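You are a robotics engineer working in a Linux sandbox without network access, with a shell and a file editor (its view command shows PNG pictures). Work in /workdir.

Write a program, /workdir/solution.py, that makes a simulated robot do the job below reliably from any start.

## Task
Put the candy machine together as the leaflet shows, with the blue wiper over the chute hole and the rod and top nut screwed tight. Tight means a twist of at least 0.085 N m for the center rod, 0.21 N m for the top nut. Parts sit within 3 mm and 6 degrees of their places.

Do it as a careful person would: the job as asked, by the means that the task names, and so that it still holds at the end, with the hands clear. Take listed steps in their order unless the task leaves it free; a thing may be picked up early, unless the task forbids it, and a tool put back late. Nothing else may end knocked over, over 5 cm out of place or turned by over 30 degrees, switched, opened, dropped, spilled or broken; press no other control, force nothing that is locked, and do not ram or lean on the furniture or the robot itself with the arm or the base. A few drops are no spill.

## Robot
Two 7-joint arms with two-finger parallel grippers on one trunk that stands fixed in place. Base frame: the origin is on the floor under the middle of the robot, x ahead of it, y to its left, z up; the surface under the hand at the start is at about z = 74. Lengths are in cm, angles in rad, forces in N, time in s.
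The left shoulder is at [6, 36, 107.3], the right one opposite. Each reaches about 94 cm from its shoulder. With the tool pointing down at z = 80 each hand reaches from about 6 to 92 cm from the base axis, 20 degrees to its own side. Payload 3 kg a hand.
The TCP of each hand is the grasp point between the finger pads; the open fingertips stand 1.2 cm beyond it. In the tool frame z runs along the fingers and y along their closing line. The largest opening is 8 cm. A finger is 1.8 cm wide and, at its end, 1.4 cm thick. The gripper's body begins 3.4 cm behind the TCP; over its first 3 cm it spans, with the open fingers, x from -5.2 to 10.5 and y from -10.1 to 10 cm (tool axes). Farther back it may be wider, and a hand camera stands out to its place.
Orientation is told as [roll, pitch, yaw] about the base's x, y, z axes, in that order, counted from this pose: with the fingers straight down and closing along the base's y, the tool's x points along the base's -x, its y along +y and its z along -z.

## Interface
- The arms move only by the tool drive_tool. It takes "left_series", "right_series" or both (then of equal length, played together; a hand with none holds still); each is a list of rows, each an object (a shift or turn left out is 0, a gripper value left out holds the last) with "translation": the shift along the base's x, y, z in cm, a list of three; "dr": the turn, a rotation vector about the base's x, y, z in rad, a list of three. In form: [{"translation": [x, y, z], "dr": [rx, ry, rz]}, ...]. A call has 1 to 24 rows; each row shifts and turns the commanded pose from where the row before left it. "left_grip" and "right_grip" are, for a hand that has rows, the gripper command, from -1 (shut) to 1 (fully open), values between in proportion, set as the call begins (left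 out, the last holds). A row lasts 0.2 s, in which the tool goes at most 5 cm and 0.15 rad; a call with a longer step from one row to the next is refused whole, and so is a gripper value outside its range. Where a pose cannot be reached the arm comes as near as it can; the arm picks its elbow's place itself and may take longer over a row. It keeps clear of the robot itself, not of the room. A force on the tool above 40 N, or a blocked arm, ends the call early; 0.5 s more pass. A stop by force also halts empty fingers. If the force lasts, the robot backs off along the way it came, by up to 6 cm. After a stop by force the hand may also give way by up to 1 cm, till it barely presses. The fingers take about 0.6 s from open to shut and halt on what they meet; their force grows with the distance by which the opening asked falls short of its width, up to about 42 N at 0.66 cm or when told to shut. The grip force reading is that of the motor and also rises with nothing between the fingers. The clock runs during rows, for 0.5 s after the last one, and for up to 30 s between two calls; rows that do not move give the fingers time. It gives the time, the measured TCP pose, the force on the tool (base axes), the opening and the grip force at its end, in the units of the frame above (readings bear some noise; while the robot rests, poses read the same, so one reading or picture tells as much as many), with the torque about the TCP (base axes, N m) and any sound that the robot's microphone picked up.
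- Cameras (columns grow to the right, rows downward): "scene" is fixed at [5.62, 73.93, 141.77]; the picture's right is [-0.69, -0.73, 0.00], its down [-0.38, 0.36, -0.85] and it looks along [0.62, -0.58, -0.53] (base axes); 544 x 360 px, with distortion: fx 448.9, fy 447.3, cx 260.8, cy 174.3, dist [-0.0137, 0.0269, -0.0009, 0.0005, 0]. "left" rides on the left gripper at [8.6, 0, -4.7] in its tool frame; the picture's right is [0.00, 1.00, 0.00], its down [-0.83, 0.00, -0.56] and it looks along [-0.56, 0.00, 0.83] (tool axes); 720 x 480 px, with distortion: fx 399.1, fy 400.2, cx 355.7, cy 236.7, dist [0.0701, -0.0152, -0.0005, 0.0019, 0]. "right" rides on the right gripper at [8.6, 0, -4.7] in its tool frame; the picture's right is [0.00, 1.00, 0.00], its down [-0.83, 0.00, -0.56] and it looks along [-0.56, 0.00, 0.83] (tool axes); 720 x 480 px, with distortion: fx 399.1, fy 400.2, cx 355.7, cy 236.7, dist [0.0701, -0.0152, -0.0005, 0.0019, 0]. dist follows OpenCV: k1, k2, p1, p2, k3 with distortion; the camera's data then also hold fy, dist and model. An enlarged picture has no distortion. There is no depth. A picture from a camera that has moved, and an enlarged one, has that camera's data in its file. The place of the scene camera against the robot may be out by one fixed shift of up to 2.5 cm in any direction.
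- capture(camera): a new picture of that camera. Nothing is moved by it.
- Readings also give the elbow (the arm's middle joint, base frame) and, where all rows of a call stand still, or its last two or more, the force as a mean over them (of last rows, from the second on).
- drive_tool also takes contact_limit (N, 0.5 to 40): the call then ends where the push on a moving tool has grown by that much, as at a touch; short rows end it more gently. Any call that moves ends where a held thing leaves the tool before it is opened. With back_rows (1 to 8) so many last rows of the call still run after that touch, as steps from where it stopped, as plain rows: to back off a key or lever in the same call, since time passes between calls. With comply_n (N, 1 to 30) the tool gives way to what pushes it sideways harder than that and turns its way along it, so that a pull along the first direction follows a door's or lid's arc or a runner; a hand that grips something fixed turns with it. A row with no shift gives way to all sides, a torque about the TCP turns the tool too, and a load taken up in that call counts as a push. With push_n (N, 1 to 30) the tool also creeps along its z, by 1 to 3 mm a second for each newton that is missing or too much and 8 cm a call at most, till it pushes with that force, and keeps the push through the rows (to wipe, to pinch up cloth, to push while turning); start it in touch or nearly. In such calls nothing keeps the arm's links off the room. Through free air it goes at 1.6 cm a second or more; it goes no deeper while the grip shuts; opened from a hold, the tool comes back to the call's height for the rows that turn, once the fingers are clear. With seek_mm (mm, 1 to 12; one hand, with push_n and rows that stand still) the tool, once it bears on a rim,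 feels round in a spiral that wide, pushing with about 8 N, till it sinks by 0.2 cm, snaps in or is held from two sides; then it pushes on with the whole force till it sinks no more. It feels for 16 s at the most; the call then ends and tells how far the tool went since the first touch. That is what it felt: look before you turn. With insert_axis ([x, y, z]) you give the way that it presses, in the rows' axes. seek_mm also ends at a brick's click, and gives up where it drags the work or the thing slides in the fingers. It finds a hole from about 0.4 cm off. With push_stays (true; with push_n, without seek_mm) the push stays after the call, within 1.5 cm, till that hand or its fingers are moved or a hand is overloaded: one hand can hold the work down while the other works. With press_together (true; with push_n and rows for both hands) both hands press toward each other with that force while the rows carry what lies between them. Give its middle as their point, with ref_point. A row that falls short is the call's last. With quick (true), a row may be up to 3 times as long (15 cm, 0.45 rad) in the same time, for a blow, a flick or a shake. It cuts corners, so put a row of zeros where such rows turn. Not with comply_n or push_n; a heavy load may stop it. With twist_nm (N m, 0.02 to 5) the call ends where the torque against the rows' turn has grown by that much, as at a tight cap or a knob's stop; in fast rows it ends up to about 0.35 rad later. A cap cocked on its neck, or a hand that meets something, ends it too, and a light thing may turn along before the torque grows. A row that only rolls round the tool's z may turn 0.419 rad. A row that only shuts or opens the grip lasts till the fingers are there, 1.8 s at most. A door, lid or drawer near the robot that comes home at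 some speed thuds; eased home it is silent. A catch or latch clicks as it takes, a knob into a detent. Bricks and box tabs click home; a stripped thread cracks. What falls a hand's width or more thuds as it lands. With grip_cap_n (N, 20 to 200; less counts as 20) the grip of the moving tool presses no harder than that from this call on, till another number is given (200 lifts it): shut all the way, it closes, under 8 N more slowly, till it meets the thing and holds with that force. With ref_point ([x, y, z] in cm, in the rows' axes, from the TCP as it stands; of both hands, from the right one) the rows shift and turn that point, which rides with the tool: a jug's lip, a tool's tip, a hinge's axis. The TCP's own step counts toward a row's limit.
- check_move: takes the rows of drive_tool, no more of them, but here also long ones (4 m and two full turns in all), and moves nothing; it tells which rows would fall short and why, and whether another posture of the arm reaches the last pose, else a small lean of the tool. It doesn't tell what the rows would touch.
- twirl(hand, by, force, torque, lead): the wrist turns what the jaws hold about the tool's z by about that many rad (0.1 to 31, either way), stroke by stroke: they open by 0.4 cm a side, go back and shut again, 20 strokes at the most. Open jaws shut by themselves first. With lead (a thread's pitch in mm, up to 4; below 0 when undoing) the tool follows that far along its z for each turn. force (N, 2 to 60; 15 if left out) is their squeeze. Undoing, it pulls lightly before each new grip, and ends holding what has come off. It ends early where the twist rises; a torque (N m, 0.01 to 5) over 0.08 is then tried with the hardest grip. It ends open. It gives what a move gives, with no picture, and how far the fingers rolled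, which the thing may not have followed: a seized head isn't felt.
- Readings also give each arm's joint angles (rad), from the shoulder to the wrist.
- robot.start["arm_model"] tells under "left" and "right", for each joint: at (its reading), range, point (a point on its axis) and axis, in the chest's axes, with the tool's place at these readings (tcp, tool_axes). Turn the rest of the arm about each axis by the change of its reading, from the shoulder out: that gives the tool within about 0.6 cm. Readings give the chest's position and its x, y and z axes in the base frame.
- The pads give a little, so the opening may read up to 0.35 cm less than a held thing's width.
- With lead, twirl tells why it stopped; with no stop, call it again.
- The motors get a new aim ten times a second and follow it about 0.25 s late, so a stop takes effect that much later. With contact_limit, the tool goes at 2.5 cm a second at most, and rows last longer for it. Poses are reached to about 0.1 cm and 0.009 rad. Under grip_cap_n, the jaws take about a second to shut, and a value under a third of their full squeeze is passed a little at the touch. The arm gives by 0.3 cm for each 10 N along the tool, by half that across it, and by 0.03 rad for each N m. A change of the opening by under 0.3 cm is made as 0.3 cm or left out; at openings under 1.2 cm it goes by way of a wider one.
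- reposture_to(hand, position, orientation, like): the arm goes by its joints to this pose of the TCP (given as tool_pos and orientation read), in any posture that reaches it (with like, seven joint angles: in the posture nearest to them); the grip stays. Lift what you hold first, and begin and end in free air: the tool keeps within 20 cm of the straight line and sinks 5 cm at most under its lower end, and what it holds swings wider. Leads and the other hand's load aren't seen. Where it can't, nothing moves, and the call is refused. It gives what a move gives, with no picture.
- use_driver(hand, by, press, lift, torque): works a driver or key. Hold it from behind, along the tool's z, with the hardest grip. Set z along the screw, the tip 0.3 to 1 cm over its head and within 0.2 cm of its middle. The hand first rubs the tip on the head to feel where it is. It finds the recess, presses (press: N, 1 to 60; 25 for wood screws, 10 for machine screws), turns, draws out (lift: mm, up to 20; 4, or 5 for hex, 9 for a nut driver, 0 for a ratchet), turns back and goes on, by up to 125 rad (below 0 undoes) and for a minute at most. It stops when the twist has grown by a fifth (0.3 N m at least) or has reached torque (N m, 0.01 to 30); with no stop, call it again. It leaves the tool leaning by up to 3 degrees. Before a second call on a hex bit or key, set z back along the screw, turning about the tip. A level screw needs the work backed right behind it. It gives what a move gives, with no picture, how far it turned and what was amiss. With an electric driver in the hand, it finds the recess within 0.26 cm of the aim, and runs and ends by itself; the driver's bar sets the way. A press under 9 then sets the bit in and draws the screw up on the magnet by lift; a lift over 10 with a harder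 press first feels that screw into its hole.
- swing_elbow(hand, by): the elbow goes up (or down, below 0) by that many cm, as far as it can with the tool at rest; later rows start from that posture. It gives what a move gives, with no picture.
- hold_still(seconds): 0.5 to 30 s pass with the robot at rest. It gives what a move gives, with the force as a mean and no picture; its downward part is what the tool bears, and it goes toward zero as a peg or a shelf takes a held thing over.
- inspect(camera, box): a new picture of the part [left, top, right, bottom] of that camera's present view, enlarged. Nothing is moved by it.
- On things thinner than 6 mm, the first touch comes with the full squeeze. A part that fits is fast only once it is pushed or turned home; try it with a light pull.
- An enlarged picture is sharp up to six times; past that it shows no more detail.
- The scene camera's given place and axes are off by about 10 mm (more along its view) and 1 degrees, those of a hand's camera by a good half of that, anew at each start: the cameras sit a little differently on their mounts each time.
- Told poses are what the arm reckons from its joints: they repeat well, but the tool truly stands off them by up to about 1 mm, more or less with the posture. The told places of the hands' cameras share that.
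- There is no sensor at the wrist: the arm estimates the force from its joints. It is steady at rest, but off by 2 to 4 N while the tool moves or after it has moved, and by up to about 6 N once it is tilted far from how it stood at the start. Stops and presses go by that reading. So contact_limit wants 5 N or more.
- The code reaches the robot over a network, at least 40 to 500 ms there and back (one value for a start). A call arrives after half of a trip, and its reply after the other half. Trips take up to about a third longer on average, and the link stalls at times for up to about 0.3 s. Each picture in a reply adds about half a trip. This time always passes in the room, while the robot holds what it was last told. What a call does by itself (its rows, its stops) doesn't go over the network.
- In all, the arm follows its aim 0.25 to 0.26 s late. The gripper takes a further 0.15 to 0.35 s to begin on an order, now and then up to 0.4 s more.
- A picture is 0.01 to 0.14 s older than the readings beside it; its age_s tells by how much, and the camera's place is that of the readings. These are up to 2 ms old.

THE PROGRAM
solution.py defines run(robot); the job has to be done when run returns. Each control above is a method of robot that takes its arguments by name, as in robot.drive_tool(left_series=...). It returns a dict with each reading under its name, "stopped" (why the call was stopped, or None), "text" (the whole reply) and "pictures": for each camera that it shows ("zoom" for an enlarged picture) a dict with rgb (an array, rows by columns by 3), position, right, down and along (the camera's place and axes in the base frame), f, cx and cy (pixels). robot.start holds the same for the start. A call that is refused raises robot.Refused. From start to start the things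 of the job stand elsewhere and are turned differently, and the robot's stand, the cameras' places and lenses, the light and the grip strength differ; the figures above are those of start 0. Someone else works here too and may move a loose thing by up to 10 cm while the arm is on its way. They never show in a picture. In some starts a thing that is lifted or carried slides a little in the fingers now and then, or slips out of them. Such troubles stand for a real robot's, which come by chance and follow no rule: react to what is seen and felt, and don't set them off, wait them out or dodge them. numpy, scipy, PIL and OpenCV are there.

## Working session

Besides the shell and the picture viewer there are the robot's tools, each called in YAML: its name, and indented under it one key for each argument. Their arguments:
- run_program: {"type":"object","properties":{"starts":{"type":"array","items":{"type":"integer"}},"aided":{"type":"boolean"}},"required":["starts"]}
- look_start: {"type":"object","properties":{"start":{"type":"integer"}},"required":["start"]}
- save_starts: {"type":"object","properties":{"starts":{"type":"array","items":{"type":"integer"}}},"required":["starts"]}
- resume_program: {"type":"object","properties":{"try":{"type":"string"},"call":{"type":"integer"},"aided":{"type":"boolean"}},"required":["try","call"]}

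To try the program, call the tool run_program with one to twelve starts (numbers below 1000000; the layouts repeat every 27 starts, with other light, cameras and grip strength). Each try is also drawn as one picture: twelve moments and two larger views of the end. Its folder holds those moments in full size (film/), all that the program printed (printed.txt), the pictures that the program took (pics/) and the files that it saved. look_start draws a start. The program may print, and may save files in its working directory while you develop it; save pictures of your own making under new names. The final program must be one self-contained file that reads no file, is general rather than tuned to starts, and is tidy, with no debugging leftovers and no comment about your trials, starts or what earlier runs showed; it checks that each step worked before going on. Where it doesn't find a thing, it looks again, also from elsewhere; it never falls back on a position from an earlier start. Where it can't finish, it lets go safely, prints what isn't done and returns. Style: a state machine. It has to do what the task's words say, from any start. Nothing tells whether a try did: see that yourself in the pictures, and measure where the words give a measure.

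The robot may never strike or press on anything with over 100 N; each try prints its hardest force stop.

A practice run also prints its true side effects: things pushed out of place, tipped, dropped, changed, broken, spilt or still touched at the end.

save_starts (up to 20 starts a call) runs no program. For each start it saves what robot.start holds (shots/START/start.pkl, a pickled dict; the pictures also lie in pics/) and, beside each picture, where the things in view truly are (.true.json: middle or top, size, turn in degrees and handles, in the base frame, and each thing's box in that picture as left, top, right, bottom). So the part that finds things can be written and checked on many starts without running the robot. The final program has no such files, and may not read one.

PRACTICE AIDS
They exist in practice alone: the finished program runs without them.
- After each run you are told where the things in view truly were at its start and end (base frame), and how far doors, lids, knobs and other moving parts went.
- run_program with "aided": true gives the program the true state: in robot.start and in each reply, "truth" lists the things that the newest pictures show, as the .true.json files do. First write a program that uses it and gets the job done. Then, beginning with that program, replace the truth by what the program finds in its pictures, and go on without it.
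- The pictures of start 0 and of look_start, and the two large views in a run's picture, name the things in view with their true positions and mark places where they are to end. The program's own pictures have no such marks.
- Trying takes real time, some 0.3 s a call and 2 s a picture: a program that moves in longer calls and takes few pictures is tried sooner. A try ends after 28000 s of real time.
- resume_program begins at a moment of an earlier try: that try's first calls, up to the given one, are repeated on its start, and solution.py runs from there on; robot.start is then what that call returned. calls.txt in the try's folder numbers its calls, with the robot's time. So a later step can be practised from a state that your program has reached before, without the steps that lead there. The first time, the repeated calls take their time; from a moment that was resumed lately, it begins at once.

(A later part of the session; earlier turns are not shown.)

```bash
cd /workdir; cat src/h_crew* src/i_work*
```

```text
# ---------------------------------------------------------------- moving and looking about

TABLE_GUESS = 74.0
PLAINEST = ('globe', 'lid', 'dish', 'wheel', 'wiper', 'gear', 'rod', 'nut')


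class Crew:
    """Both hands in the room: takes them from place to place and lets them look."""

    def __init__(self, robot):
        self.robot = robot
        self.hands = [Hand(robot, 'left'), Hand(robot, 'right')]
        self.room = Room()
        self.overview = []

    def other(self, hand):
        return self.hands[hand is self.hands[0]]

    def empty_first(self):
        return sorted(self.hands, key=lambda hand: hand.load is not None)

    def home(self, hand, yaw=rad(25)):
        return tool_pose(hand.shoulder + [HOME_REACH, -2 * hand.outward, 8], -hand.outward * yaw, 0.1)

    def park(self, hand):
        if norm((hand.pose - self.home(hand))[:3, 3]) > 1 and not self.go(hand, self.home(hand)):
            raise NoWay(f'no way leads the {hand.side} hand home')

    def go(self, hand, target):
        """Takes a hand to a pose by a free way; tells whether there was one."""
        corners = [target] if self.room.machine is None else plan_route(hand, self.room.with_hand(self.other(hand)), target)
        if corners is None or not hand.can_follow(corners):
            return False
        stopped = hand.follow(corners)
        if stopped:
            raise Trouble(f'the {hand.side} hand was stopped on its way: {stopped}')
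        if hand.elbow_swing() > rad(20) and hand.posture(target)[1] > 0.5:
            hand.raise_elbow()
            hand.move(target)
        return True

    def go_to_best(self, options):
        """Goes to the first of the planned tool poses that can be reached, with the other hand out of the way."""
        for option in options[:12]:
            self.park(self.other(option.hand))
            if self.go(option.hand, option.tool):
                return option
        raise NoWay('no way leads to the next place')

    def face(self, point, distance, slant, unlike=(), part=None):
        """Brings a camera to look at a point, and gives its hand."""
        return self.go_to_best(plan_views(self.hands, self.room, point, distance, slant, unlike, part)).hand

    def look_at_machine(self, hand, point, size):
        """An enlarged view round a point of the machine's frame, with the parts and the load that may hide it."""
        load = [(hand.load.shape, hand.held_pose())] if hand.load else []
        return hand.look(apply(self.room.machine, point), size, self.room.screens()[1:] + load)

    def put_machine(self, T):
        self.room.put_machine(levelled(T))
        if not self.overview:
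            self.room.put_table(T)

    def find_machine(self):
        """Looks for the base where it last stood, then all round."""
        known = self.room.machine
        if known is not None and self.measure_machine(known):
            return
        for yaw, hand in itertools.product(rad([25, -15, 60, -50]), self.hands):
            if self.go(hand, self.home(hand, yaw)):
                if any(self.measure_machine(guess) for guess in machine_guesses(hand.look(), TABLE_GUESS)):
                    return
        raise Trouble('the base is nowhere to be seen')

    def measure_machine(self, guess):
        """Looks closely at what may be the base; tells whether it was."""
        room, known = self.room, self.room.machine
        if known is None:
            self.put_machine(guess)
        hand = self.face(apply(guess, [2, 0, 6]), 42, rad(30))
        places = machine_guesses(hand.look(), TABLE_GUESS)
        places += [pose(place[:3, 3], guess[:3, :3]) for place in places]
        fits, views = [], []
        for place in [*places, guess] if known is None else [guess, *places]:
            self.put_machine(place)
            views.append(self.look_at_machine(hand, [2, 0, 6], 24))
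            fits.append(search(MACHINE, place, views[-1:], (2, 2, 2 if known is None else 0.3, 0.02, 0.02, 0.2), 8000, grain=1.5))
            if fits[-1].support > 0.55:
                break
        fit, view = max(zip(fits, views), key=lambda pair: pair[0].support)
        if fit.support > 0.35:
            self.put_machine(fit.pose)
            hand = self.face(apply(fit.pose, [2, 0, 7]), 34 if room.part('rod').placed else 24, rad(30), [view.eye])
            fit = refine(MACHINE, room.machine, [view, self.look_at_machine(hand, [2, 0, 7], 20)], (0.5, 0.3, 0.15, 0.08),
                         (2, 2, 2, 0.002, 0.002, 0.2))
        if fit.support > 0.42:
            self.put_machine(fit.pose)
        elif known is None:
            room.machine = None
        else:
            self.put_machine(known)
        return fit.support > 0.42

    def wide_view(self, point, unlike=()):
        return self.face(point, 38, rad(20), unlike).look(screens=self.room.screens()[:1])

    def sweep(self, sides=(38, 15, -15, -38), ahead=3.0):
        """Wide views of the table at these places beside the machine."""
        return [self.wide_view(apply(self.room.frame, [ahead, side, 0])) for side in sides]

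    def survey(self):
        """Finds the leaflet, the table's bounds and, as far as they show, the parts."""
        room = self.room
        views = self.sweep()
        fit = search(leaflet_shape(), room.frame @ pose([-10.5, 0, 0]), views, (2, 15, 0.1, 0.002, 0.002, 0.1), 8000,
                     grain=2.5, axes=room.frame[:3, :3])
        if fit.support > 0.45:
            room.put_leaflet(levelled(shifted(fit.pose, (room.table - fit.pose[2, 3]) * UP)), LEAFLET_HALF + 0.3)
        room.bounds = table_bounds(room, views)
        self.overview = views
        self.find_parts(room.parts, views)
        if room.part('rod').pose is not None:
            room.extras = [drum(room.part('rod').pose, 0.4, 0, 1.5)]

    def close_views(self, part, point, margin=3.5):
        """Enlarged views of a place from two sides."""
        views = []
        for _ in range(2):
            hand = self.face(point, 22 + part.size(), rad(30), [view.eye for view in views], part)
            views.append(hand.look(point, part.size() + margin, self.room.screens(part)))
        return views

    def find_near(self, part, sighting, fallen):
        """Looks closely at a sighting; tells whether it was the part."""
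        middle = np.minimum(sighting.point, [np.inf, np.inf, self.room.table + sighting.ground + part.shape.middle[2] + 0.5])
        try:
            views = self.close_views(part, middle, 3.5 + np.ptp(sighting.patch.marks, 0)[2])
        except NoWay:
            return False
        return part.note(recognise(self.room, part, sighting, views, fallen))

    def find_part(self, part, wide_views, fallen=False):
        found = sightings(self.room, wide_views, part, part.patch)
        if fallen and part.lying:
            found = sorted(found + sightings(self.room, wide_views, part, part.lying), key=lambda each: -each.score)
        return any(self.find_near(part, sighting, fallen) for sighting in found)

    def find_parts(self, parts, wide_views, fallen=False):
        """Looks for parts, the plainest first, and gives those that were not found."""
        return [part for part in sorted(parts, key=lambda part: PLAINEST.index(part.name))
                if not self.find_part(part, wide_views, fallen)]

    def find_at_seat(self, part):
        middle = apply(self.room.machine @ part.seat, part.shape.middle + 1.5 * UP)
        return part.note(recognise_at_seat(self.room, part, self.close_views(part, middle, 7)))

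    def views_round(self, point):
        first = self.wide_view(point)
        return [first, self.wide_view(point, [first.eye])]

    def find_on_machine(self, part):
        views = self.views_round(apply(self.room.machine, part.seat[:3, 3]))
        sighting = sighting_on_machine(self.room, views, part)
        return sighting.score > 0.1 and self.find_near(part, sighting, fallen=True)

    def find_again(self, part):
        """Looks for a part where it was, round there, all over the table, on the machine and then from other places.

        Other parts that are seen to have left their places are looked for along with it.
        """
        room, missing = self.room, [part]
        rounds = [(self.sweep, lambda: self.find_on_machine(part)),
                  (lambda: self.sweep((-45, -25, 0, 25, 45), -12), lambda: self.find_at_seat(part))]
        if part.pose is not None:
            if norm((part.pose - room.machine @ part.seat)[:2, 3]) < 9 and self.find_at_seat(part):
                return
            last = Sighting(0.0, part.mark(), part.patch)
            rounds.insert(0, (lambda: self.views_round(last.point * [1, 1, 0] + room.table * UP),
                              lambda: self.find_near(part, last, fallen=True)))
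        for look_round, look_closely in rounds:
            views = look_round()
            strayed = [other for other in room.parts if other is not part and has_strayed(room, views, other)]
            for other in strayed:
                other.pose = None
            missing = self.find_parts(missing + strayed, views, fallen=True)
            if part in missing and look_closely():
                missing.remove(part)
            if not missing:
                return
        if part in missing:
            raise Trouble(f'the {part.name} is nowhere to be seen')


# ---------------------------------------------------------------- handling the parts

TOUCH = 7.0
TWIST_DOUBT = 0.05
TWIST_SPARE = 0.15
SPARE_TRAVEL = 0.3


class Worker(Crew):
    """Picks parts up, fits them and screws them down."""

    def reach_round(self, part, grip, grasps):
        """Brings open fingers round a part by the best grasp that can be reached, and gives that grasp."""
        if not grasps:
            raise Trouble(f'no grasp suits the {part.name}')
        for hand in self.hands:
            if any(grasp.hand is hand for grasp in grasps[:12]):
                hand.set_width(opening_for(grip))
        grasp = self.go_to_best([grasp._replace(tool=backed_off(grasp.tool)) for grasp in grasps])
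        hand, tool = grasp.hand, backed_off(grasp.tool, -STANDOFF)
        view = hand.look(part.middle(), part.size() + 2, self.room.screens(part))
        fit = refine(part.shape, part.pose, [view], spread=(0.1, 0.1, 0.05, 0.02, 0.02, 0.05))
        if fit.support < 0.5:
            raise Trouble(f'the {part.name} is no longer where it was')
        tool[:3, 3] = apply(fit.pose @ inverse(part.pose), tool[:3, 3])
        part.pose = fit.pose
        if hand.glide(tool, np.zeros(3), contact_limit=TOUCH) and norm((hand.measured - tool)[:3, 3]) > 0.5:
            raise Trouble(f'the hand touched something on its way to the {part.name}')
        return grasp

    def clasp(self, hand, part, grip):
        hand.set_width(0, grip_cap_n=grip.force)
        if abs(hand.width - grip.width + 0.1) > 0.4:
            raise Trouble(f'the fingers missed the {part.name}')

    def pick(self, part, grip, grasps):
        hand = self.reach_round(part, grip, grasps).hand
        self.clasp(hand, part, grip)
        hand.take(part, part.pose)
        self.lift_clear(hand)
        self.sight_load(hand)
        return hand

    def lift_clear(self, hand):
        """Lifts the load off the table, or off the post if it is round that."""
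        part = hand.load
        if self.room.over_well(hand.held_pose()):
            hand.shift(max(self.room.table + part.stops[0] - hand.held_pose()[2, 3], 0) * UP, 0.5, contact_limit=15)
        else:
            hand.shift((2.5 if part.name == 'rod' else 1.5) * UP, 0.3, contact_limit=15)
            ends = np.array([shifted(backed_off(hand.pose, 3), UP), shifted(hand.pose, 4 * UP)])
            margins = np.minimum(self.room.clearance(ends, hand.points()), hand.ease(ends)).clip(max=1.5)
            hand.move(ends[margins.argmax()], 1.0)

    def sight_load(self, hand):
        """Finds how the part sits in the fingers, and tells how far it has slid; only a clear picture counts for that."""
        part, held, axes = hand.load, hand.held_pose(), hand.measured[:3, :3]
        views = [hand.look(apply(held, part.shape.middle), part.size() + 1.5, self.room.screens())]
        fit = refine(part.shape, held, views, (0.12, 0.08, 0.05), (0.1, 0.04, 0.1, 0.005, 0.01, 0.015), axes)
        fit = unless_better(fit, search(part.shape, held, views, (0.4, 0.04, 0.4, 0.02, 0.15, 0.05), 1500, grain=0.5, axes=axes))
        if fit.support < 0.7:
            fit = unless_better(fit, search(part.shape, held, views, (1.2, 0.2, 1.2, 0.3, 0.5, 0.2), 12000, grain=0.7, axes=axes))
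        if fit.support < 0.45:
            raise Trouble(f'the {part.name} is not in the fingers as it should be')
        hand.hold = inverse(hand.measured) @ fit.pose
        return norm(apply(fit.pose, part.points()) - apply(held, part.points()), axis=1).max()

    def sight_machine(self, hand, part):
        """Measures the machine anew round a part's close fit from where the hand is, so that the camera's errors cancel."""
        room = self.room
        views = [self.look_at_machine(hand, [2, 0, 7], 20),
                 self.look_at_machine(hand, [part.seat[0, 3], 0, part.gate - 0.7], 2 * part.shape.radius + 3)]
        shapes = [MACHINE, FITTED_ROD if part.gate > POST_Z else MACHINE]
        rough = search(MACHINE, room.machine, views[:1], (1.5, 1.5, 0.05, 0.002, 0.002, 0.15), 4000)
        fit = reduce(unless_better, (refine(shapes, T, views, (0.3, 0.15, 0.08, 0.05), (0.3, 0.3, 0.1, 0.002, 0.002, 0.02))
                                     for T in (room.machine, pose(rough.pose[:3, 3], room.machine[:3, :3]), rough.pose)))
        if fit.support < 0.4:
            raise Trouble('the base is no longer where it was')
        room.put_machine(levelled(fit.pose, part.gate))

    def tool_over(self, hand, seat, height):
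        """The tool's pose with its load at a height over a seat; beside the post it comes in along the fingers."""
        part = hand.load
        upright = height if part.on_post() else min(height, part.gate + 0.3)
        tool = hand.tool_for(self.room.machine @ lift(upright - seat[2, 3]) @ seat)
        return backed_off(tool, (height - upright) / max(-tool[2, 2], 0.5))

    def carry(self, hand):
        """Takes the load over its seat, and gives the seat as turned for that."""
        return self.go_to_best([seating._replace(tool=self.tool_over(hand, seating.detail, hand.load.stops[0]))
                                for seating in plan_seatings(hand, self.room)]).detail

    def aim(self, hand, seat, height):
        """Holds the load at a height over its seat and measures both."""
        if hand.move(self.tool_over(hand, seat, height), 0.5, contact_limit=TOUCH):
            raise Trouble(f'the {hand.load.name} touched something over its seat')
        self.sight_load(hand)
        self.sight_machine(hand, hand.load)

    def lower(self, hand, seat):
        """Lowers the load into its seat, or onto its thread; tells whether it got there."""
        part = hand.load
        end = seat[2, 3] + (part.thread.length if part.thread else 0)

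        def gap():
            return hand.held_pose()[2, 3] - self.room.table - end

        stopped = hand.glide(self.tool_over(hand, seat, part.gate + 0.3), hand.hold[:3, 3], contact_limit=TOUCH)
        if stopped and gap() > part.gate - end + 0.4:
            return False
        stopped = stopped or hand.shift(-min(0.7, gap() - 0.1) * UP, 0.1, contact_limit=TOUCH)
        for _ in range(3):
            if not stopped and gap() > 0.4:
                stopped = hand.shift(-(gap() - 0.2) * UP, 0.3, contact_limit=TOUCH)
            if not stopped:
                hand.shift(-(gap() + 0.6) * UP, 0.05, contact_limit=TOUCH)
            slid = gap() > 0.2 and self.sight_load(hand) > 0.25
            before = gap()
            if before < 0.2 or slid:
                break
            hand.feel_in()
            stopped = None
            if gap() > before - 0.15:
                break
        return gap() < 0.2

    def let_go(self, hand):
        hand.release()
        hand.set_width(min(hand.width + RELEASE, WIDEST))
        hand.back_off(STANDOFF)

    def pass_over(self, giver, meetings):
        """Hands a load that is held from below to the other hand, and gives that hand."""
        taker, part = self.other(giver), giver.load
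        taker.set_width(opening_for(part.grip))
        self.park(giver)
        meeting = self.go_to_best(meetings)
        planned = meeting.tool @ giver.hold
        self.sight_load(giver)
        tool = giver.held_pose() @ inverse(planned) @ meeting.detail
        if not self.go(taker, backed_off(tool)) or taker.glide(tool, np.zeros(3), contact_limit=TOUCH):
            raise Trouble(f'the {taker.side} hand did not get round the {part.name}')
        self.clasp(taker, part, part.grip)
        place = giver.held_pose()
        self.let_go(giver)
        taker.take(part, place)
        self.sight_load(taker)
        return taker

    def set_down(self, hand):
        """Puts the load on a free spot of the table."""
        part = hand.load
        rests = plan_rests(hand, self.room, plain_spots(self.room, self.overview, part.shape.radius + 1.5))
        self.go_to_best([rest._replace(tool=shifted(rest.tool, 3 * UP)) for rest in rests])
        hand.shift(-2.6 * UP, 0.4, contact_limit=TOUCH) or hand.shift(-2.2 * UP, 0.1, contact_limit=TOUCH)
        self.let_go(hand)

    def stroke(self, hand, part, path, squeeze, **options):
        """Grips a part, turns it along a path and lets go. Gives the twist that letting go took off the wrist."""
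        self.clasp(hand, part, part.grip._replace(force=squeeze))
        hand.drive(path[1:], **options)
        wound, held = hand.torque[2], hand.width > part.grip.width - 0.5
        hand.set_width(part.grip.width + 1.0)
        if not held or norm((hand.measured - path[0])[:3, 3]) > 0.4:
            raise Trouble(f'the {part.name} has moved between the fingers')
        return wound - hand.torque[2]

    def screw(self, part):
        """Turns a part down its thread stroke by stroke, and gives the hand.

        Near the seat, short strokes try the twist that it bears. The pads slip before
        the thread strips or the base turns, so the squeeze grows only as it has to.
        """
        plan = self.reach_round(part, part.grip, plan_strokes(self.hands, self.room, part))
        hand, start, thread = plan.hand, plan.hand.pose, part.thread
        angles = STROKE_STEP * np.arange(plan.detail + 1)
        level = np.array([pose(start[:3, 3], turn(-angle * UP) @ start[:3, :3]) for angle in angles])
        travel = np.clip(self.room.seat_error(part)[1], 0, thread.length)
        lead, turned, squeeze, twists = THREAD_PITCH / (2 * np.pi), 0.0, thread.squeeze, []
        while not part.tight and turned * lead < travel + SPARE_TRAVEL:
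            sunk = np.minimum((turned + angles) * lead, travel)
            self.stroke(hand, part, shifted(level, -sunk[:, None] * UP), squeeze, twist_nm=thread.twist + TWIST_SPARE)
            steps = norm(turn_of(level @ inverse(hand.pose)), axis=1).argmin()
            path = shifted(level, -sunk[steps] * UP)
            hand.drive(path[steps::-1])
            turned += max(angles[steps], 1.5)
            if turned * lead > travel - 0.05 or steps < plan.detail:
                twists = sorted(twists + [self.stroke(hand, part, path[k:k + 2], squeeze) for k in range(4)])
                hand.drive(path[3::-1])
                seated = twists[-2] > 2.3 * TWIST_DOUBT
                part.tight = seated and twists[-1] > thread.twist + TWIST_DOUBT
                squeeze += 5 if seated else 1.5
        hand.back_off(STANDOFF)
        part.pose = shifted(part.pose, -travel * UP)
        return hand

    def sight_seated(self, hand, part):
        """Measures where a part has ended in the machine."""
        self.sight_machine(hand, part)
        views = [hand.look(part.middle(), part.size() + 2, self.room.screens(part))]
        fit = unless_better(refine(part.shape, part.pose, views, spread=(0.2, 0.2, 0.3, 0.05, 0.05, 0.1)),
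                            search(part.shape, part.pose, views, (0.3, 0.3, 0.6, 0.05, 0.05, 0.1), grain=0.6), 0.03)
        if fit.support < 0.45:
            raise Trouble(f'the {part.name} is not seen in its seat')
        part.pose = fit.pose

    def withdraw(self, hand):
        """Takes a hand away from whatever it was at, with its load if it still has one."""
        hand.pose = hand.measured
        if any(hand.elbow_sticks_out([hand.pose])):
            hand.raise_elbow()
        if hand.load:
            hand.set_width(0)
            self.lift_clear(hand)
        elif (self.room.machine is not None
              and self.room.with_hand(self.other(hand)).clearance(hand.pose[None], hand.points())[0] < AMPLE):
            hand.set_width(min(hand.width + 1.5, WIDEST))
            hand.back_off(STANDOFF, contact_limit=2 * TOUCH)
```

```bash
cd /workdir; cat src/j_job* src/g_find*
```

```text
# ---------------------------------------------------------------- the job

TRIES = 6


class State(Enum):
    PREPARE = auto()
    SURVEY = auto()
    CHOOSE = auto()
    LOCATE = auto()
    FIND = auto()
    BRING_OUT = auto()
    PASS_OVER = auto()
    SET_DOWN = auto()
    PICK = auto()
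    FIT = auto()
    SCREW = auto()
    CHECK = auto()
    RECOVER = auto()
    FINISH = auto()
    END = auto()


class Job:
    """The state machine. Each state is a method that does one step, checks it and gives the next state."""

    def __init__(self, robot):
        self.robot = robot
        self.worker = Worker(robot)
        self.room = self.worker.room
        self.part = self.hand = None
        self.failures = Counter()

    def run(self, state=State.PREPARE):
        while state is not State.END:
            try:
                state = getattr(self, state.name.lower())()
            except (Trouble, self.robot.Refused) as trouble:
                print(f'{state.name.lower()}: {trouble}')
                self.failures[self.part] += 1
                state = State.RECOVER if self.failures[self.part] <= TRIES else State.FINISH

    def prepare(self):
        worker = self.worker
        for hand in worker.hands:
            hand.move(shifted(hand.pose, max(worker.home(hand)[2, 3] - 2 - hand.pose[2, 3], 0) * UP))
            hand.move(worker.home(hand))
            if hand.calibrate() < 0.5:
                raise Trouble(f'the {hand.side} camera does not show its fingers')
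        return State.SURVEY

    def survey(self):
        self.worker.find_machine()
        self.worker.survey()
        return State.CHOOSE

    def shut_in(self, part):
        """Whether no grasp will suit a part when its turn comes."""
        return (part.pose is not None and self.failures[part] < 2
                and not plan_grasps(self.worker.hands, self.room.before(part), part))

    def can_fit(self):
        """Whether the part that is held can go to its seat as it is."""
        return self.room.due(self.part) and bool(plan_seatings(self.hand, self.room))

    def choose(self):
        waiting = [part for part in self.room.parts if not part.done()]
        if not waiting:
            return State.FINISH
        part = self.part = waiting[0]
        if part.pose is None:
            return State.FIND
        if part.placed:
            return State.SCREW
        if part.name == 'globe':
            for later in filter(self.shut_in, waiting[1:]):
                self.part = later
                return State.BRING_OUT
        return State.PICK

    def locate(self):
        self.worker.find_machine()
        return State.FIND

    def find(self):
        self.worker.find_again(self.part)
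        self.room.judge(self.part)
        return State.CHOOSE

    def bring_out(self):
        """Gets a part out of a place or a pose from which it cannot go straight to its seat."""
        worker, part = self.worker, self.part
        for grip in part.grips():
            grasps = plan_any_grasps(worker.hands, self.room, part, grip)
            if grasps:
                self.hand = worker.pick(part, grip, grasps)
                return State.PASS_OVER if grip.below else State.SET_DOWN
        raise Trouble(f'no grasp suits the {part.name}')

    def pass_over(self):
        meetings = plan_meetings(self.hand, self.worker.other(self.hand), self.room)
        if meetings:
            self.hand = self.worker.pass_over(self.hand, meetings)
        return State.FIT if self.can_fit() else State.SET_DOWN

    def set_down(self):
        self.worker.set_down(self.hand)
        return State.LOCATE

    def pick(self):
        grasps = plan_grasps(self.worker.hands, self.room, self.part)
        if not grasps:
            return State.BRING_OUT
        self.hand = self.worker.pick(self.part, self.part.grip, grasps)
        return State.FIT

    def fit(self):
        worker, hand, part = self.worker, self.hand, self.part
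        seat = worker.carry(hand)
        for height in part.stops:
            worker.aim(hand, seat, height)
        if not worker.lower(hand, seat):
            raise Trouble(f'the {part.name} does not go down into its seat')
        worker.let_go(hand)
        return State.CHECK

    def screw(self):
        self.hand = self.worker.screw(self.part)
        if not self.part.tight:
            raise Trouble(f'the {self.part.name} does not get tight')
        return State.CHECK

    def check(self):
        part, tight = self.part, self.part.tight
        self.worker.sight_seated(self.hand, part)
        self.room.judge(part)
        if not part.placed or tight and not part.tight:
            aside, above, angle = self.room.seat_error(part)
            raise Trouble(f'the {part.name} is {aside:.2f} cm beside its seat, {above:.2f} cm above it '
                          f'and {np.degrees(angle):.0f} degrees off')
        return State.CHOOSE

    def recover(self):
        """Backs off and takes up the step anew. A load gets one more try, and is then put down."""
        worker, part = self.worker, self.part
        for hand in worker.empty_first():
            worker.withdraw(hand)
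        if part is None:
            return State.SURVEY if all(hand.mount is not NOMINAL_MOUNT for hand in worker.hands) else State.PREPARE
        self.hand = next((hand for hand in worker.hands if hand.load), None)
        if self.hand:
            if self.failures[part] % 2 == 0:
                return State.SET_DOWN
            return State.FIT if self.can_fit() else State.PASS_OVER if self.hand.hold[2, 2] > -0.3 else State.SET_DOWN
        part.placed = False
        if part.pose is not None:
            self.room.let_fall(part)
        return State.LOCATE

    def finish(self):
        """Puts down what is still held, takes the hands away and tells what is not done."""
        worker = self.worker
        for step in (worker.withdraw, lambda hand: hand.load and worker.set_down(hand), worker.park):
            for hand in worker.empty_first():
                try:
                    step(hand)
                except (Trouble, self.robot.Refused) as trouble:
                    print(f'finish: {trouble}')
        for part in self.room.parts:
            if not part.done():
                print(f'not done: the {part.name} is not {"screwed tight" if part.placed else "in its place"}')
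        return State.END


def run(robot):
    Job(robot).run()
# ---------------------------------------------------------------- finding things by their colour

CELL = 0.25
FLAT, TUMBLED = rad([0, 18, 180, 162]), rad([120, 90, 140, 42, 65])

Sighting = namedtuple('Sighting', 'score point patch ground', defaults=[BOARD_Z / 2])


class Chart:
    """A level grid in some frame, onto which views are laid as if all lay at one height."""

    def __init__(self, frame, x0, x1, y0, y1):
        self.frame = frame
        x, y = np.meshgrid(np.arange(x0, x1, CELL), np.arange(y0, y1, CELL), indexing='ij')
        self.cells = np.stack([x, y, 0 * x], -1)

    def laid(self, view, layer, height):
        """A layer of the view's size as it lies on the grid."""
        pixels = view.project(apply(self.frame @ lift(height), self.cells)).astype(np.float32)
        return cv2.remap(layer.astype(np.float32), pixels, None, cv2.INTER_LINEAR)


def ring_mean(values, inner, outer):
    reach = int(outer / CELL) + 1
    distance = CELL * np.hypot(*np.mgrid[-reach:reach + 1, -reach:reach + 1])
    kernel = ((distance >= inner) & (distance <= outer)).astype(np.float32)
    return cv2.filter2D(values, -1, kernel / kernel.sum(), borderType=cv2.BORDER_CONSTANT)


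def machine_guesses(view, table):
    """Poses of the machine that the red in a view suggests."""
    chart = Chart(lift(table), 15, 105, -85, 85)
    red = np.clip((view.tones[..., 0] - 0.3) / 0.3, 0, 1) * view.free()
    layers = [chart.laid(view, red, z) for z in (0.6, 4.5, 9)]
    score = sum(ring_mean(layer, 0, 5.6) for layer in layers) / 3
    if score.max() < 0.5:
        return []
    centre = chart.cells.reshape(-1, 3)[score.argmax()] + table * UP
    tongue = ring_mean(layers[0], 0, 3.0)
    yaws = bearing(view.eye - centre) + rad(np.arange(-110, 111, 2))
    cells = np.round(((centre + SEAT_X * np.array([heading(yaw) for yaw in yaws])) - chart.cells[0, 0]) / CELL)
    red = tongue[tuple(np.clip(cells[:, :2].astype(int), 0, np.array(tongue.shape) - 1).T)]
    return [pose(centre) @ spin(yaws[np.convolve(red, np.hanning(15), 'same').argmax()])]


def unlike_wood(view):
    return ((view.tones / [0.08, 0.13, 0.5]) ** 2).sum(-1)


def tinted(view, colour):
    """For each pixel, how much more it is like a colour than like wood."""
    colour = np.array(colour)
    off = (((view.tones - colour) / (0.25 * abs(colour) + [0.1, 0.1, 0.4])) ** 2).sum(-1)
    return 1 / (1 + np.exp(np.minimum(off - np.minimum(unlike_wood(view), 7), 30)))


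def table_bounds(room, views):
    """How far the table is seen to reach from the machine, to the first long edge: back, front, left and right."""
    chart = Chart(room.frame, -45, 45, -90, 90)
    frees = [view.free(solid.corners for solid in room.solids()) for view in views]
    seen = sum(chart.laid(view, free, 0) for view, free in zip(views, frees))[..., None]
    tones = sum(chart.laid(view, free[..., None] * view.tones / [0.08, 0.13, 0.3], 0) for view, free in zip(views, frees))
    tones = np.where(seen > 0.5, tones / np.maximum(seen, 0.5), np.nan)
    x, y = chart.cells[:, 0, 0], chart.cells[0, :, 1]
    bounds = []
    for places, lines in ((x, tones[:, abs(y) < 50]), (y, tones[abs(x) < 25].swapaxes(0, 1))):
        steps = norm(np.roll(lines, 3, 0) - np.roll(lines, -3, 0), axis=-1)
        edges = np.array([np.isfinite(line).sum() < 20 or np.nanpercentile(line, 25) > 1 for line in steps])
        for outward in (-1, 1):
            bounds.append(outward * float(abs(places[edges & (outward * places > 16)]).min(initial=places[-1]) + 0.5))
    return tuple(bounds)


def sightings(room, views, part, patch, count=4):
    """Where on the table there is a spot like the patch, likeliest first."""
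    chart, radius, height = Chart(room.frame, *room.bounds), patch.radius, patch.height
    hulls = [solid.corners for solid in room.solids(part)]
    low, high = np.reshape(room.bounds, (2, 2)).T
    total, weight = 0.0, 0.25
    for view in views:
        ground = apply(inverse(room.frame), view.at_height(np.mgrid[:view.size[0], :view.size[1]].T, room.table))
        free = view.free(hulls) * ((ground[..., :2] > low + 0.5) & (ground[..., :2] < high - 0.5)).all(-1)
        tint = tinted(view, patch.colour)
        layers = (tint * free, np.maximum(tint, 0.7 * (unlike_wood(view) > 7)) * free, free)
        tint, alien, free = (chart.laid(view, layer, height) for layer in layers)
        seen = ring_mean(free, 0, radius)
        score = ring_mean(tint, 0, radius) / np.maximum(seen, 0.3)
        for inner, outer, share in ((radius + 0.5, radius + 1.7, 0.7), (radius + 1.7, radius + 5, 0.2)):
            score -= share * ring_mean(alien, inner, outer) / np.maximum(ring_mean(free, inner, outer), 0.3)
        total, weight = total + seen * score, weight + seen
    score, found = total / weight, []
    while len(found) < count and score.max() > 0.1:
        best = chart.cells.reshape(-1, 3)[score.argmax()]
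        found.append(Sighting(float(score.max()), apply(room.frame, best + height * UP), patch))
        score[norm(chart.cells - best, axis=-1) < radius + 2] = 0
    return found


def sighting_on_machine(room, views, part):
    """Where round its seat a part's colour shows best, as if it had fallen there."""
    x, _, z = part.seat[:3, 3]
    patch, ground = part.lying or part.patch, z if z > POST_Z else min(z, LEDGE_Z)
    chart = Chart(room.machine @ pose([x, 0, ground + patch.height]), -9, 9, -9, 9)
    tint = np.mean([chart.laid(view, tinted(view, patch.colour) * view.free(), 0) for view in views], 0)
    score = ring_mean(tint, 0, patch.radius) * (norm(chart.cells, axis=-1) < 4.5)
    return Sighting(float(score.max()), apply(chart.frame, chart.cells.reshape(-1, 3)[score.argmax()]), patch, ground)


def has_strayed(room, views, part):
    """Whether a part that waits on the table should show in the views and does not."""
    if part.pose is None or part.placed or not any(view.contains(view.project(part.mark()), 40) for view in views):
        return False
    return all(norm((sighting.point - part.mark())[:2]) > 2 for sighting in sightings(room, views, part, part.patch))


def plain_spots(room, views, radius):
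    """Places on the table, each with a cost that grows where its colour is uneven, as on a board's edge."""
    chart = Chart(room.frame, *room.bounds)
    frees = [view.free() for view in views]
    seen = sum(chart.laid(view, free, BOARD_Z / 2) for view, free in zip(views, frees))
    tones = sum(chart.laid(view, free[..., None] * view.tones / [0.03, 0.03, 0.08], BOARD_Z / 2)
                for view, free in zip(views, frees)) / np.maximum(seen, 0.5)[..., None]
    uneven = (ring_mean(tones ** 2, 0, radius) - ring_mean(tones, 0, radius) ** 2).sum(-1)
    cost = np.where(ring_mean(seen.clip(max=1), 0, radius + 4) > 0.97, uneven, np.inf)
    cost[chart.cells[..., 0] < -3] = np.inf
    cells, cost = chart.cells[::12, ::12].reshape(-1, 3), cost[::12, ::12].ravel()
    return [(cost[i], apply(room.frame, cells[i])) for i in cost.argsort()[:80] if np.isfinite(cost[i])]


def resting(room, part, sighting, lean):
    """Poses in which a part may rest at a lean with its patch where that was seen."""
    directions = max(1, round(22 * np.sin(lean)))
    for k, yaw, mark in itertools.product(range(directions), likely_yaws(part)[0], sighting.patch.marks):
        T = pose(rotation=turn(lean * heading(2 * np.pi * k / directions))) @ spin(yaw)
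        shift = sighting.point - apply(T, mark)
        rise = room.table + sighting.ground - apply(T, part.points())[:, 2].min() - shift[2]
        if abs(rise) < 2.2:
            yield shifted(T, shift + rise * UP)


def likely_yaws(part):
    """The turns about its axis at which to try a part's shape, and the spread round each."""
    yaws = np.arange(12) * np.pi / 6 if part.turns == 1 else [0.0]
    return yaws, np.pi / len(yaws) / part.turns if part.turns else 0.001


def settled(shape, fit, views):
    """A fit with the support that it has when each view may be a little off by itself."""
    fit = refine(shape, fit.pose, views, (0.15, 0.08))
    alone = [refine(shape, fit.pose, [view], (0.2, 0.12, 0.08), (0.1, 0.1, 0.1, 0.01, 0.01, 0.01)) for view in views]
    return Fit(fit.pose, max(fit.support, np.mean([each.support for each in alone])))


def recognise_leaning(room, part, sighting, views, leans):
    fits = [Fit(pose(sighting.point), 0.0)]
    for lean in leans:
        guesses = list(resting(room, part, sighting, lean))
        spread = (1.0, 1.0, 0.6 if lean in FLAT else 1.1, 0.16, 0.16, likely_yaws(part)[1])
        if guesses:
            fits.append(settled(part.shape, search_among(part.shape, guesses, views, spread), views))
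        if fits[-1].support > 0.85:
            break
    return best_fit(fits)


def right_way_up(part, fit, views):
    """A part has much the same outline either way up. Gives the fit or its reverse, whichever explains more."""
    def evidence(each):
        return each.support * sum(len(view.sight(part.shape, each.pose).points) for view in views) ** 0.2

    _, bottom, top, *_ = part.drums[0]
    reverse = fit.pose @ lift(bottom + top) @ OVERTURN
    spread = (0.25, 0.25, 0.6, 0.1, 0.1, likely_yaws(part)[1])
    return max(fit, settled(part.shape, search_among(part.shape, [reverse], views, spread), views), key=evidence)


def recognise(room, part, sighting, views, fallen):
    """The best fit of a part at a sighting: either way up, flat or on an edge, and if it may have fallen, on its side."""
    leans = np.r_[FLAT, TUMBLED] if fallen else FLAT
    fit = recognise_leaning(room, part, sighting, views, leans)
    if 0.3 < fit.support < 0.75:
        closer = sighting._replace(point=apply(fit.pose, np.mean(sighting.patch.marks, 0)))
        fit = best_fit([fit, recognise_leaning(room, part, closer, views, leans)])
    return right_way_up(part, fit, views)


def recognise_at_seat(room, part, views):
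    """The best fit of a part that is in its seat or caught above it."""
    yaws, between = likely_yaws(part)
    guesses = [room.machine @ part.seat @ lift(height) @ spin(yaw) for height in (0.3, 1.5, 2.7, 3.9, 5.1) for yaw in yaws]
    return settled(part.shape, search_among(part.shape, guesses, views, (0.7, 0.7, 0.7, 0.2, 0.2, between)), views)
```

```bash
cd /workdir; ls runs/033_start301 | head; cat runs/033_start301/printed.txt | head -30; sed -n 1,5p runs/033_start301/calls.txt; awk 'NR>150 && NR<330' runs/033_start301/calls.txt | cut -c1-110 | grep -v "hold_still\|check_move" | head -120
```

```text
calls.txt
film
film.png
pics
printed.txt
solution.py
check: the gear is not seen in its seat
pick: the right hand was stopped on its way: it fell short
find: the right hand was stopped on its way: stopped in row 7 (right hand): the arm was blocked (forearm on something outside); the commanded pose is now the measured one
find: the right hand was stopped on its way: stopped in row 9 (right hand): the arm was blocked; the commanded pose is now the measured one
find: the right hand was stopped on its way: stopped in row 9 (right hand): the arm was blocked (forearm on something outside); the commanded pose is now the measured one
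fit: no way leads to the next place
fit: no way leads to the next place
set_down: the right hand was stopped on its way: stopped in row 2 (right hand): the arm was blocked (forearm on something outside); the commanded pose is now the measured one
finish: the right hand was stopped on its way: stopped in row 2 (right hand): the arm was blocked (forearm on something outside); the commanded pose is now the measured one
finish: the right hand was stopped on its way: stopped in row 2 (right hand): the arm was blocked; the commanded pose is now the measured one
not done: the wheel is not in its place
not done: the wiper is not in its place
not done: the rod is not in its place
not done: the globe is not in its place
not done: the lid is not in its place
not done: the nut is not in its place
not done: the dish is not in its place
1 1.0 s drive_tool
2 2.6 s drive_tool
3 3.4 s drive_tool
4 4.6 s hold_still
5 4.7 s capture
152 192.9 s inspect
154 198.2 s drive_tool
155 199.0 s drive_tool
157 200.3 s inspect
159 202.7 s inspect
161 204.0 s inspect
162 207.7 s drive_tool
163 208.9 s drive_tool
164 210.4 s drive_tool
165 211.6 s drive_tool
166 213.9 s drive_tool
167 217.5 s drive_tool
168 221.0 s drive_tool
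169 222.3 s drive_tool
170 224.2 s drive_tool
172 225.4 s inspect
174 226.8 s inspect
176 229.7 s inspect
177 232.0 s drive_tool
178 235.1 s drive_tool
180 238.1 s drive_tool
181 239.1 s swing_elbow
182 240.7 s drive_tool
184 242.6 s drive_tool
186 243.8 s capture
188 245.3 s inspect
190 250.9 s drive_tool
192 252.2 s inspect
194 254.8 s drive_tool
196 256.1 s inspect
198 259.0 s drive_tool
200 260.3 s inspect
201 270.1 s drive_tool
203 272.6 s drive_tool
205 273.8 s drive_tool
206 274.8 s swing_elbow
207 276.0 s drive_tool
208 277.1 s swing_elbow
209 278.9 s drive_tool
210 280.2 s swing_elbow
211 282.0 s drive_tool
213 283.1 s swing_elbow
214 284.4 s drive_tool
215 286.2 s swing_elbow
216 288.0 s drive_tool
217 289.4 s swing_elbow
218 291.3 s drive_tool
220 293.3 s drive_tool
222 294.6 s capture
224 296.1 s inspect
226 301.5 s drive_tool
228 302.8 s inspect
230 307.8 s drive_tool
232 308.9 s drive_tool
233 309.9 s swing_elbow
234 310.9 s drive_tool
235 312.1 s swing_elbow
236 313.7 s drive_tool
237 314.9 s swing_elbow
238 315.8 s drive_tool
240 317.1 s capture
242 319.8 s drive_tool
243 321.1 s swing_elbow
244 322.8 s drive_tool
245 324.0 s swing_elbow
246 325.8 s drive_tool
247 327.0 s swing_elbow
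248 327.9 s drive_tool
250 329.2 s capture
252 331.8 s drive_tool
253 332.7 s swing_elbow
254 333.6 s drive_tool
256 334.9 s inspect
258 336.3 s drive_tool
259 337.4 s swing_elbow
260 338.7 s drive_tool
261 339.8 s swing_elbow
262 340.9 s drive_tool
263 342.1 s swing_elbow
264 343.9 s drive_tool
265 345.2 s swing_elbow
267 346.5 s swing_elbow
268 349.1 s drive_tool
270 350.9 s drive_tool
272 352.2 s capture
274 353.8 s inspect
276 359.6 s drive_tool
278 360.9 s inspect
280 365.7 s drive_tool
282 366.9 s drive_tool
283 367.8 s swing_elbow
284 368.9 s drive_tool
285 370.0 s swing_elbow
286 371.5 s drive_tool
287 372.6 s swing_elbow
288 373.4 s drive_tool
290 374.7 s capture
292 376.6 s drive_tool
293 377.9 s swing_elbow
294 380.1 s drive_tool
295 381.4 s swing_elbow
296 383.4 s drive_tool
297 384.6 s swing_elbow
298 385.5 s drive_tool
300 386.8 s capture
302 389.4 s drive_tool
303 390.4 s swing_elbow
304 391.2 s drive_tool
306 392.5 s inspect
308 394.2 s drive_tool
309 395.4 s swing_elbow
310 397.8 s drive_tool
311 399.2 s swing_elbow
313 402.2 s drive_tool
315 404.4 s drive_tool
317 405.6 s capture
319 407.2 s inspect
321 413.2 s drive_tool
323 414.5 s inspect
325 419.6 s drive_tool
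```

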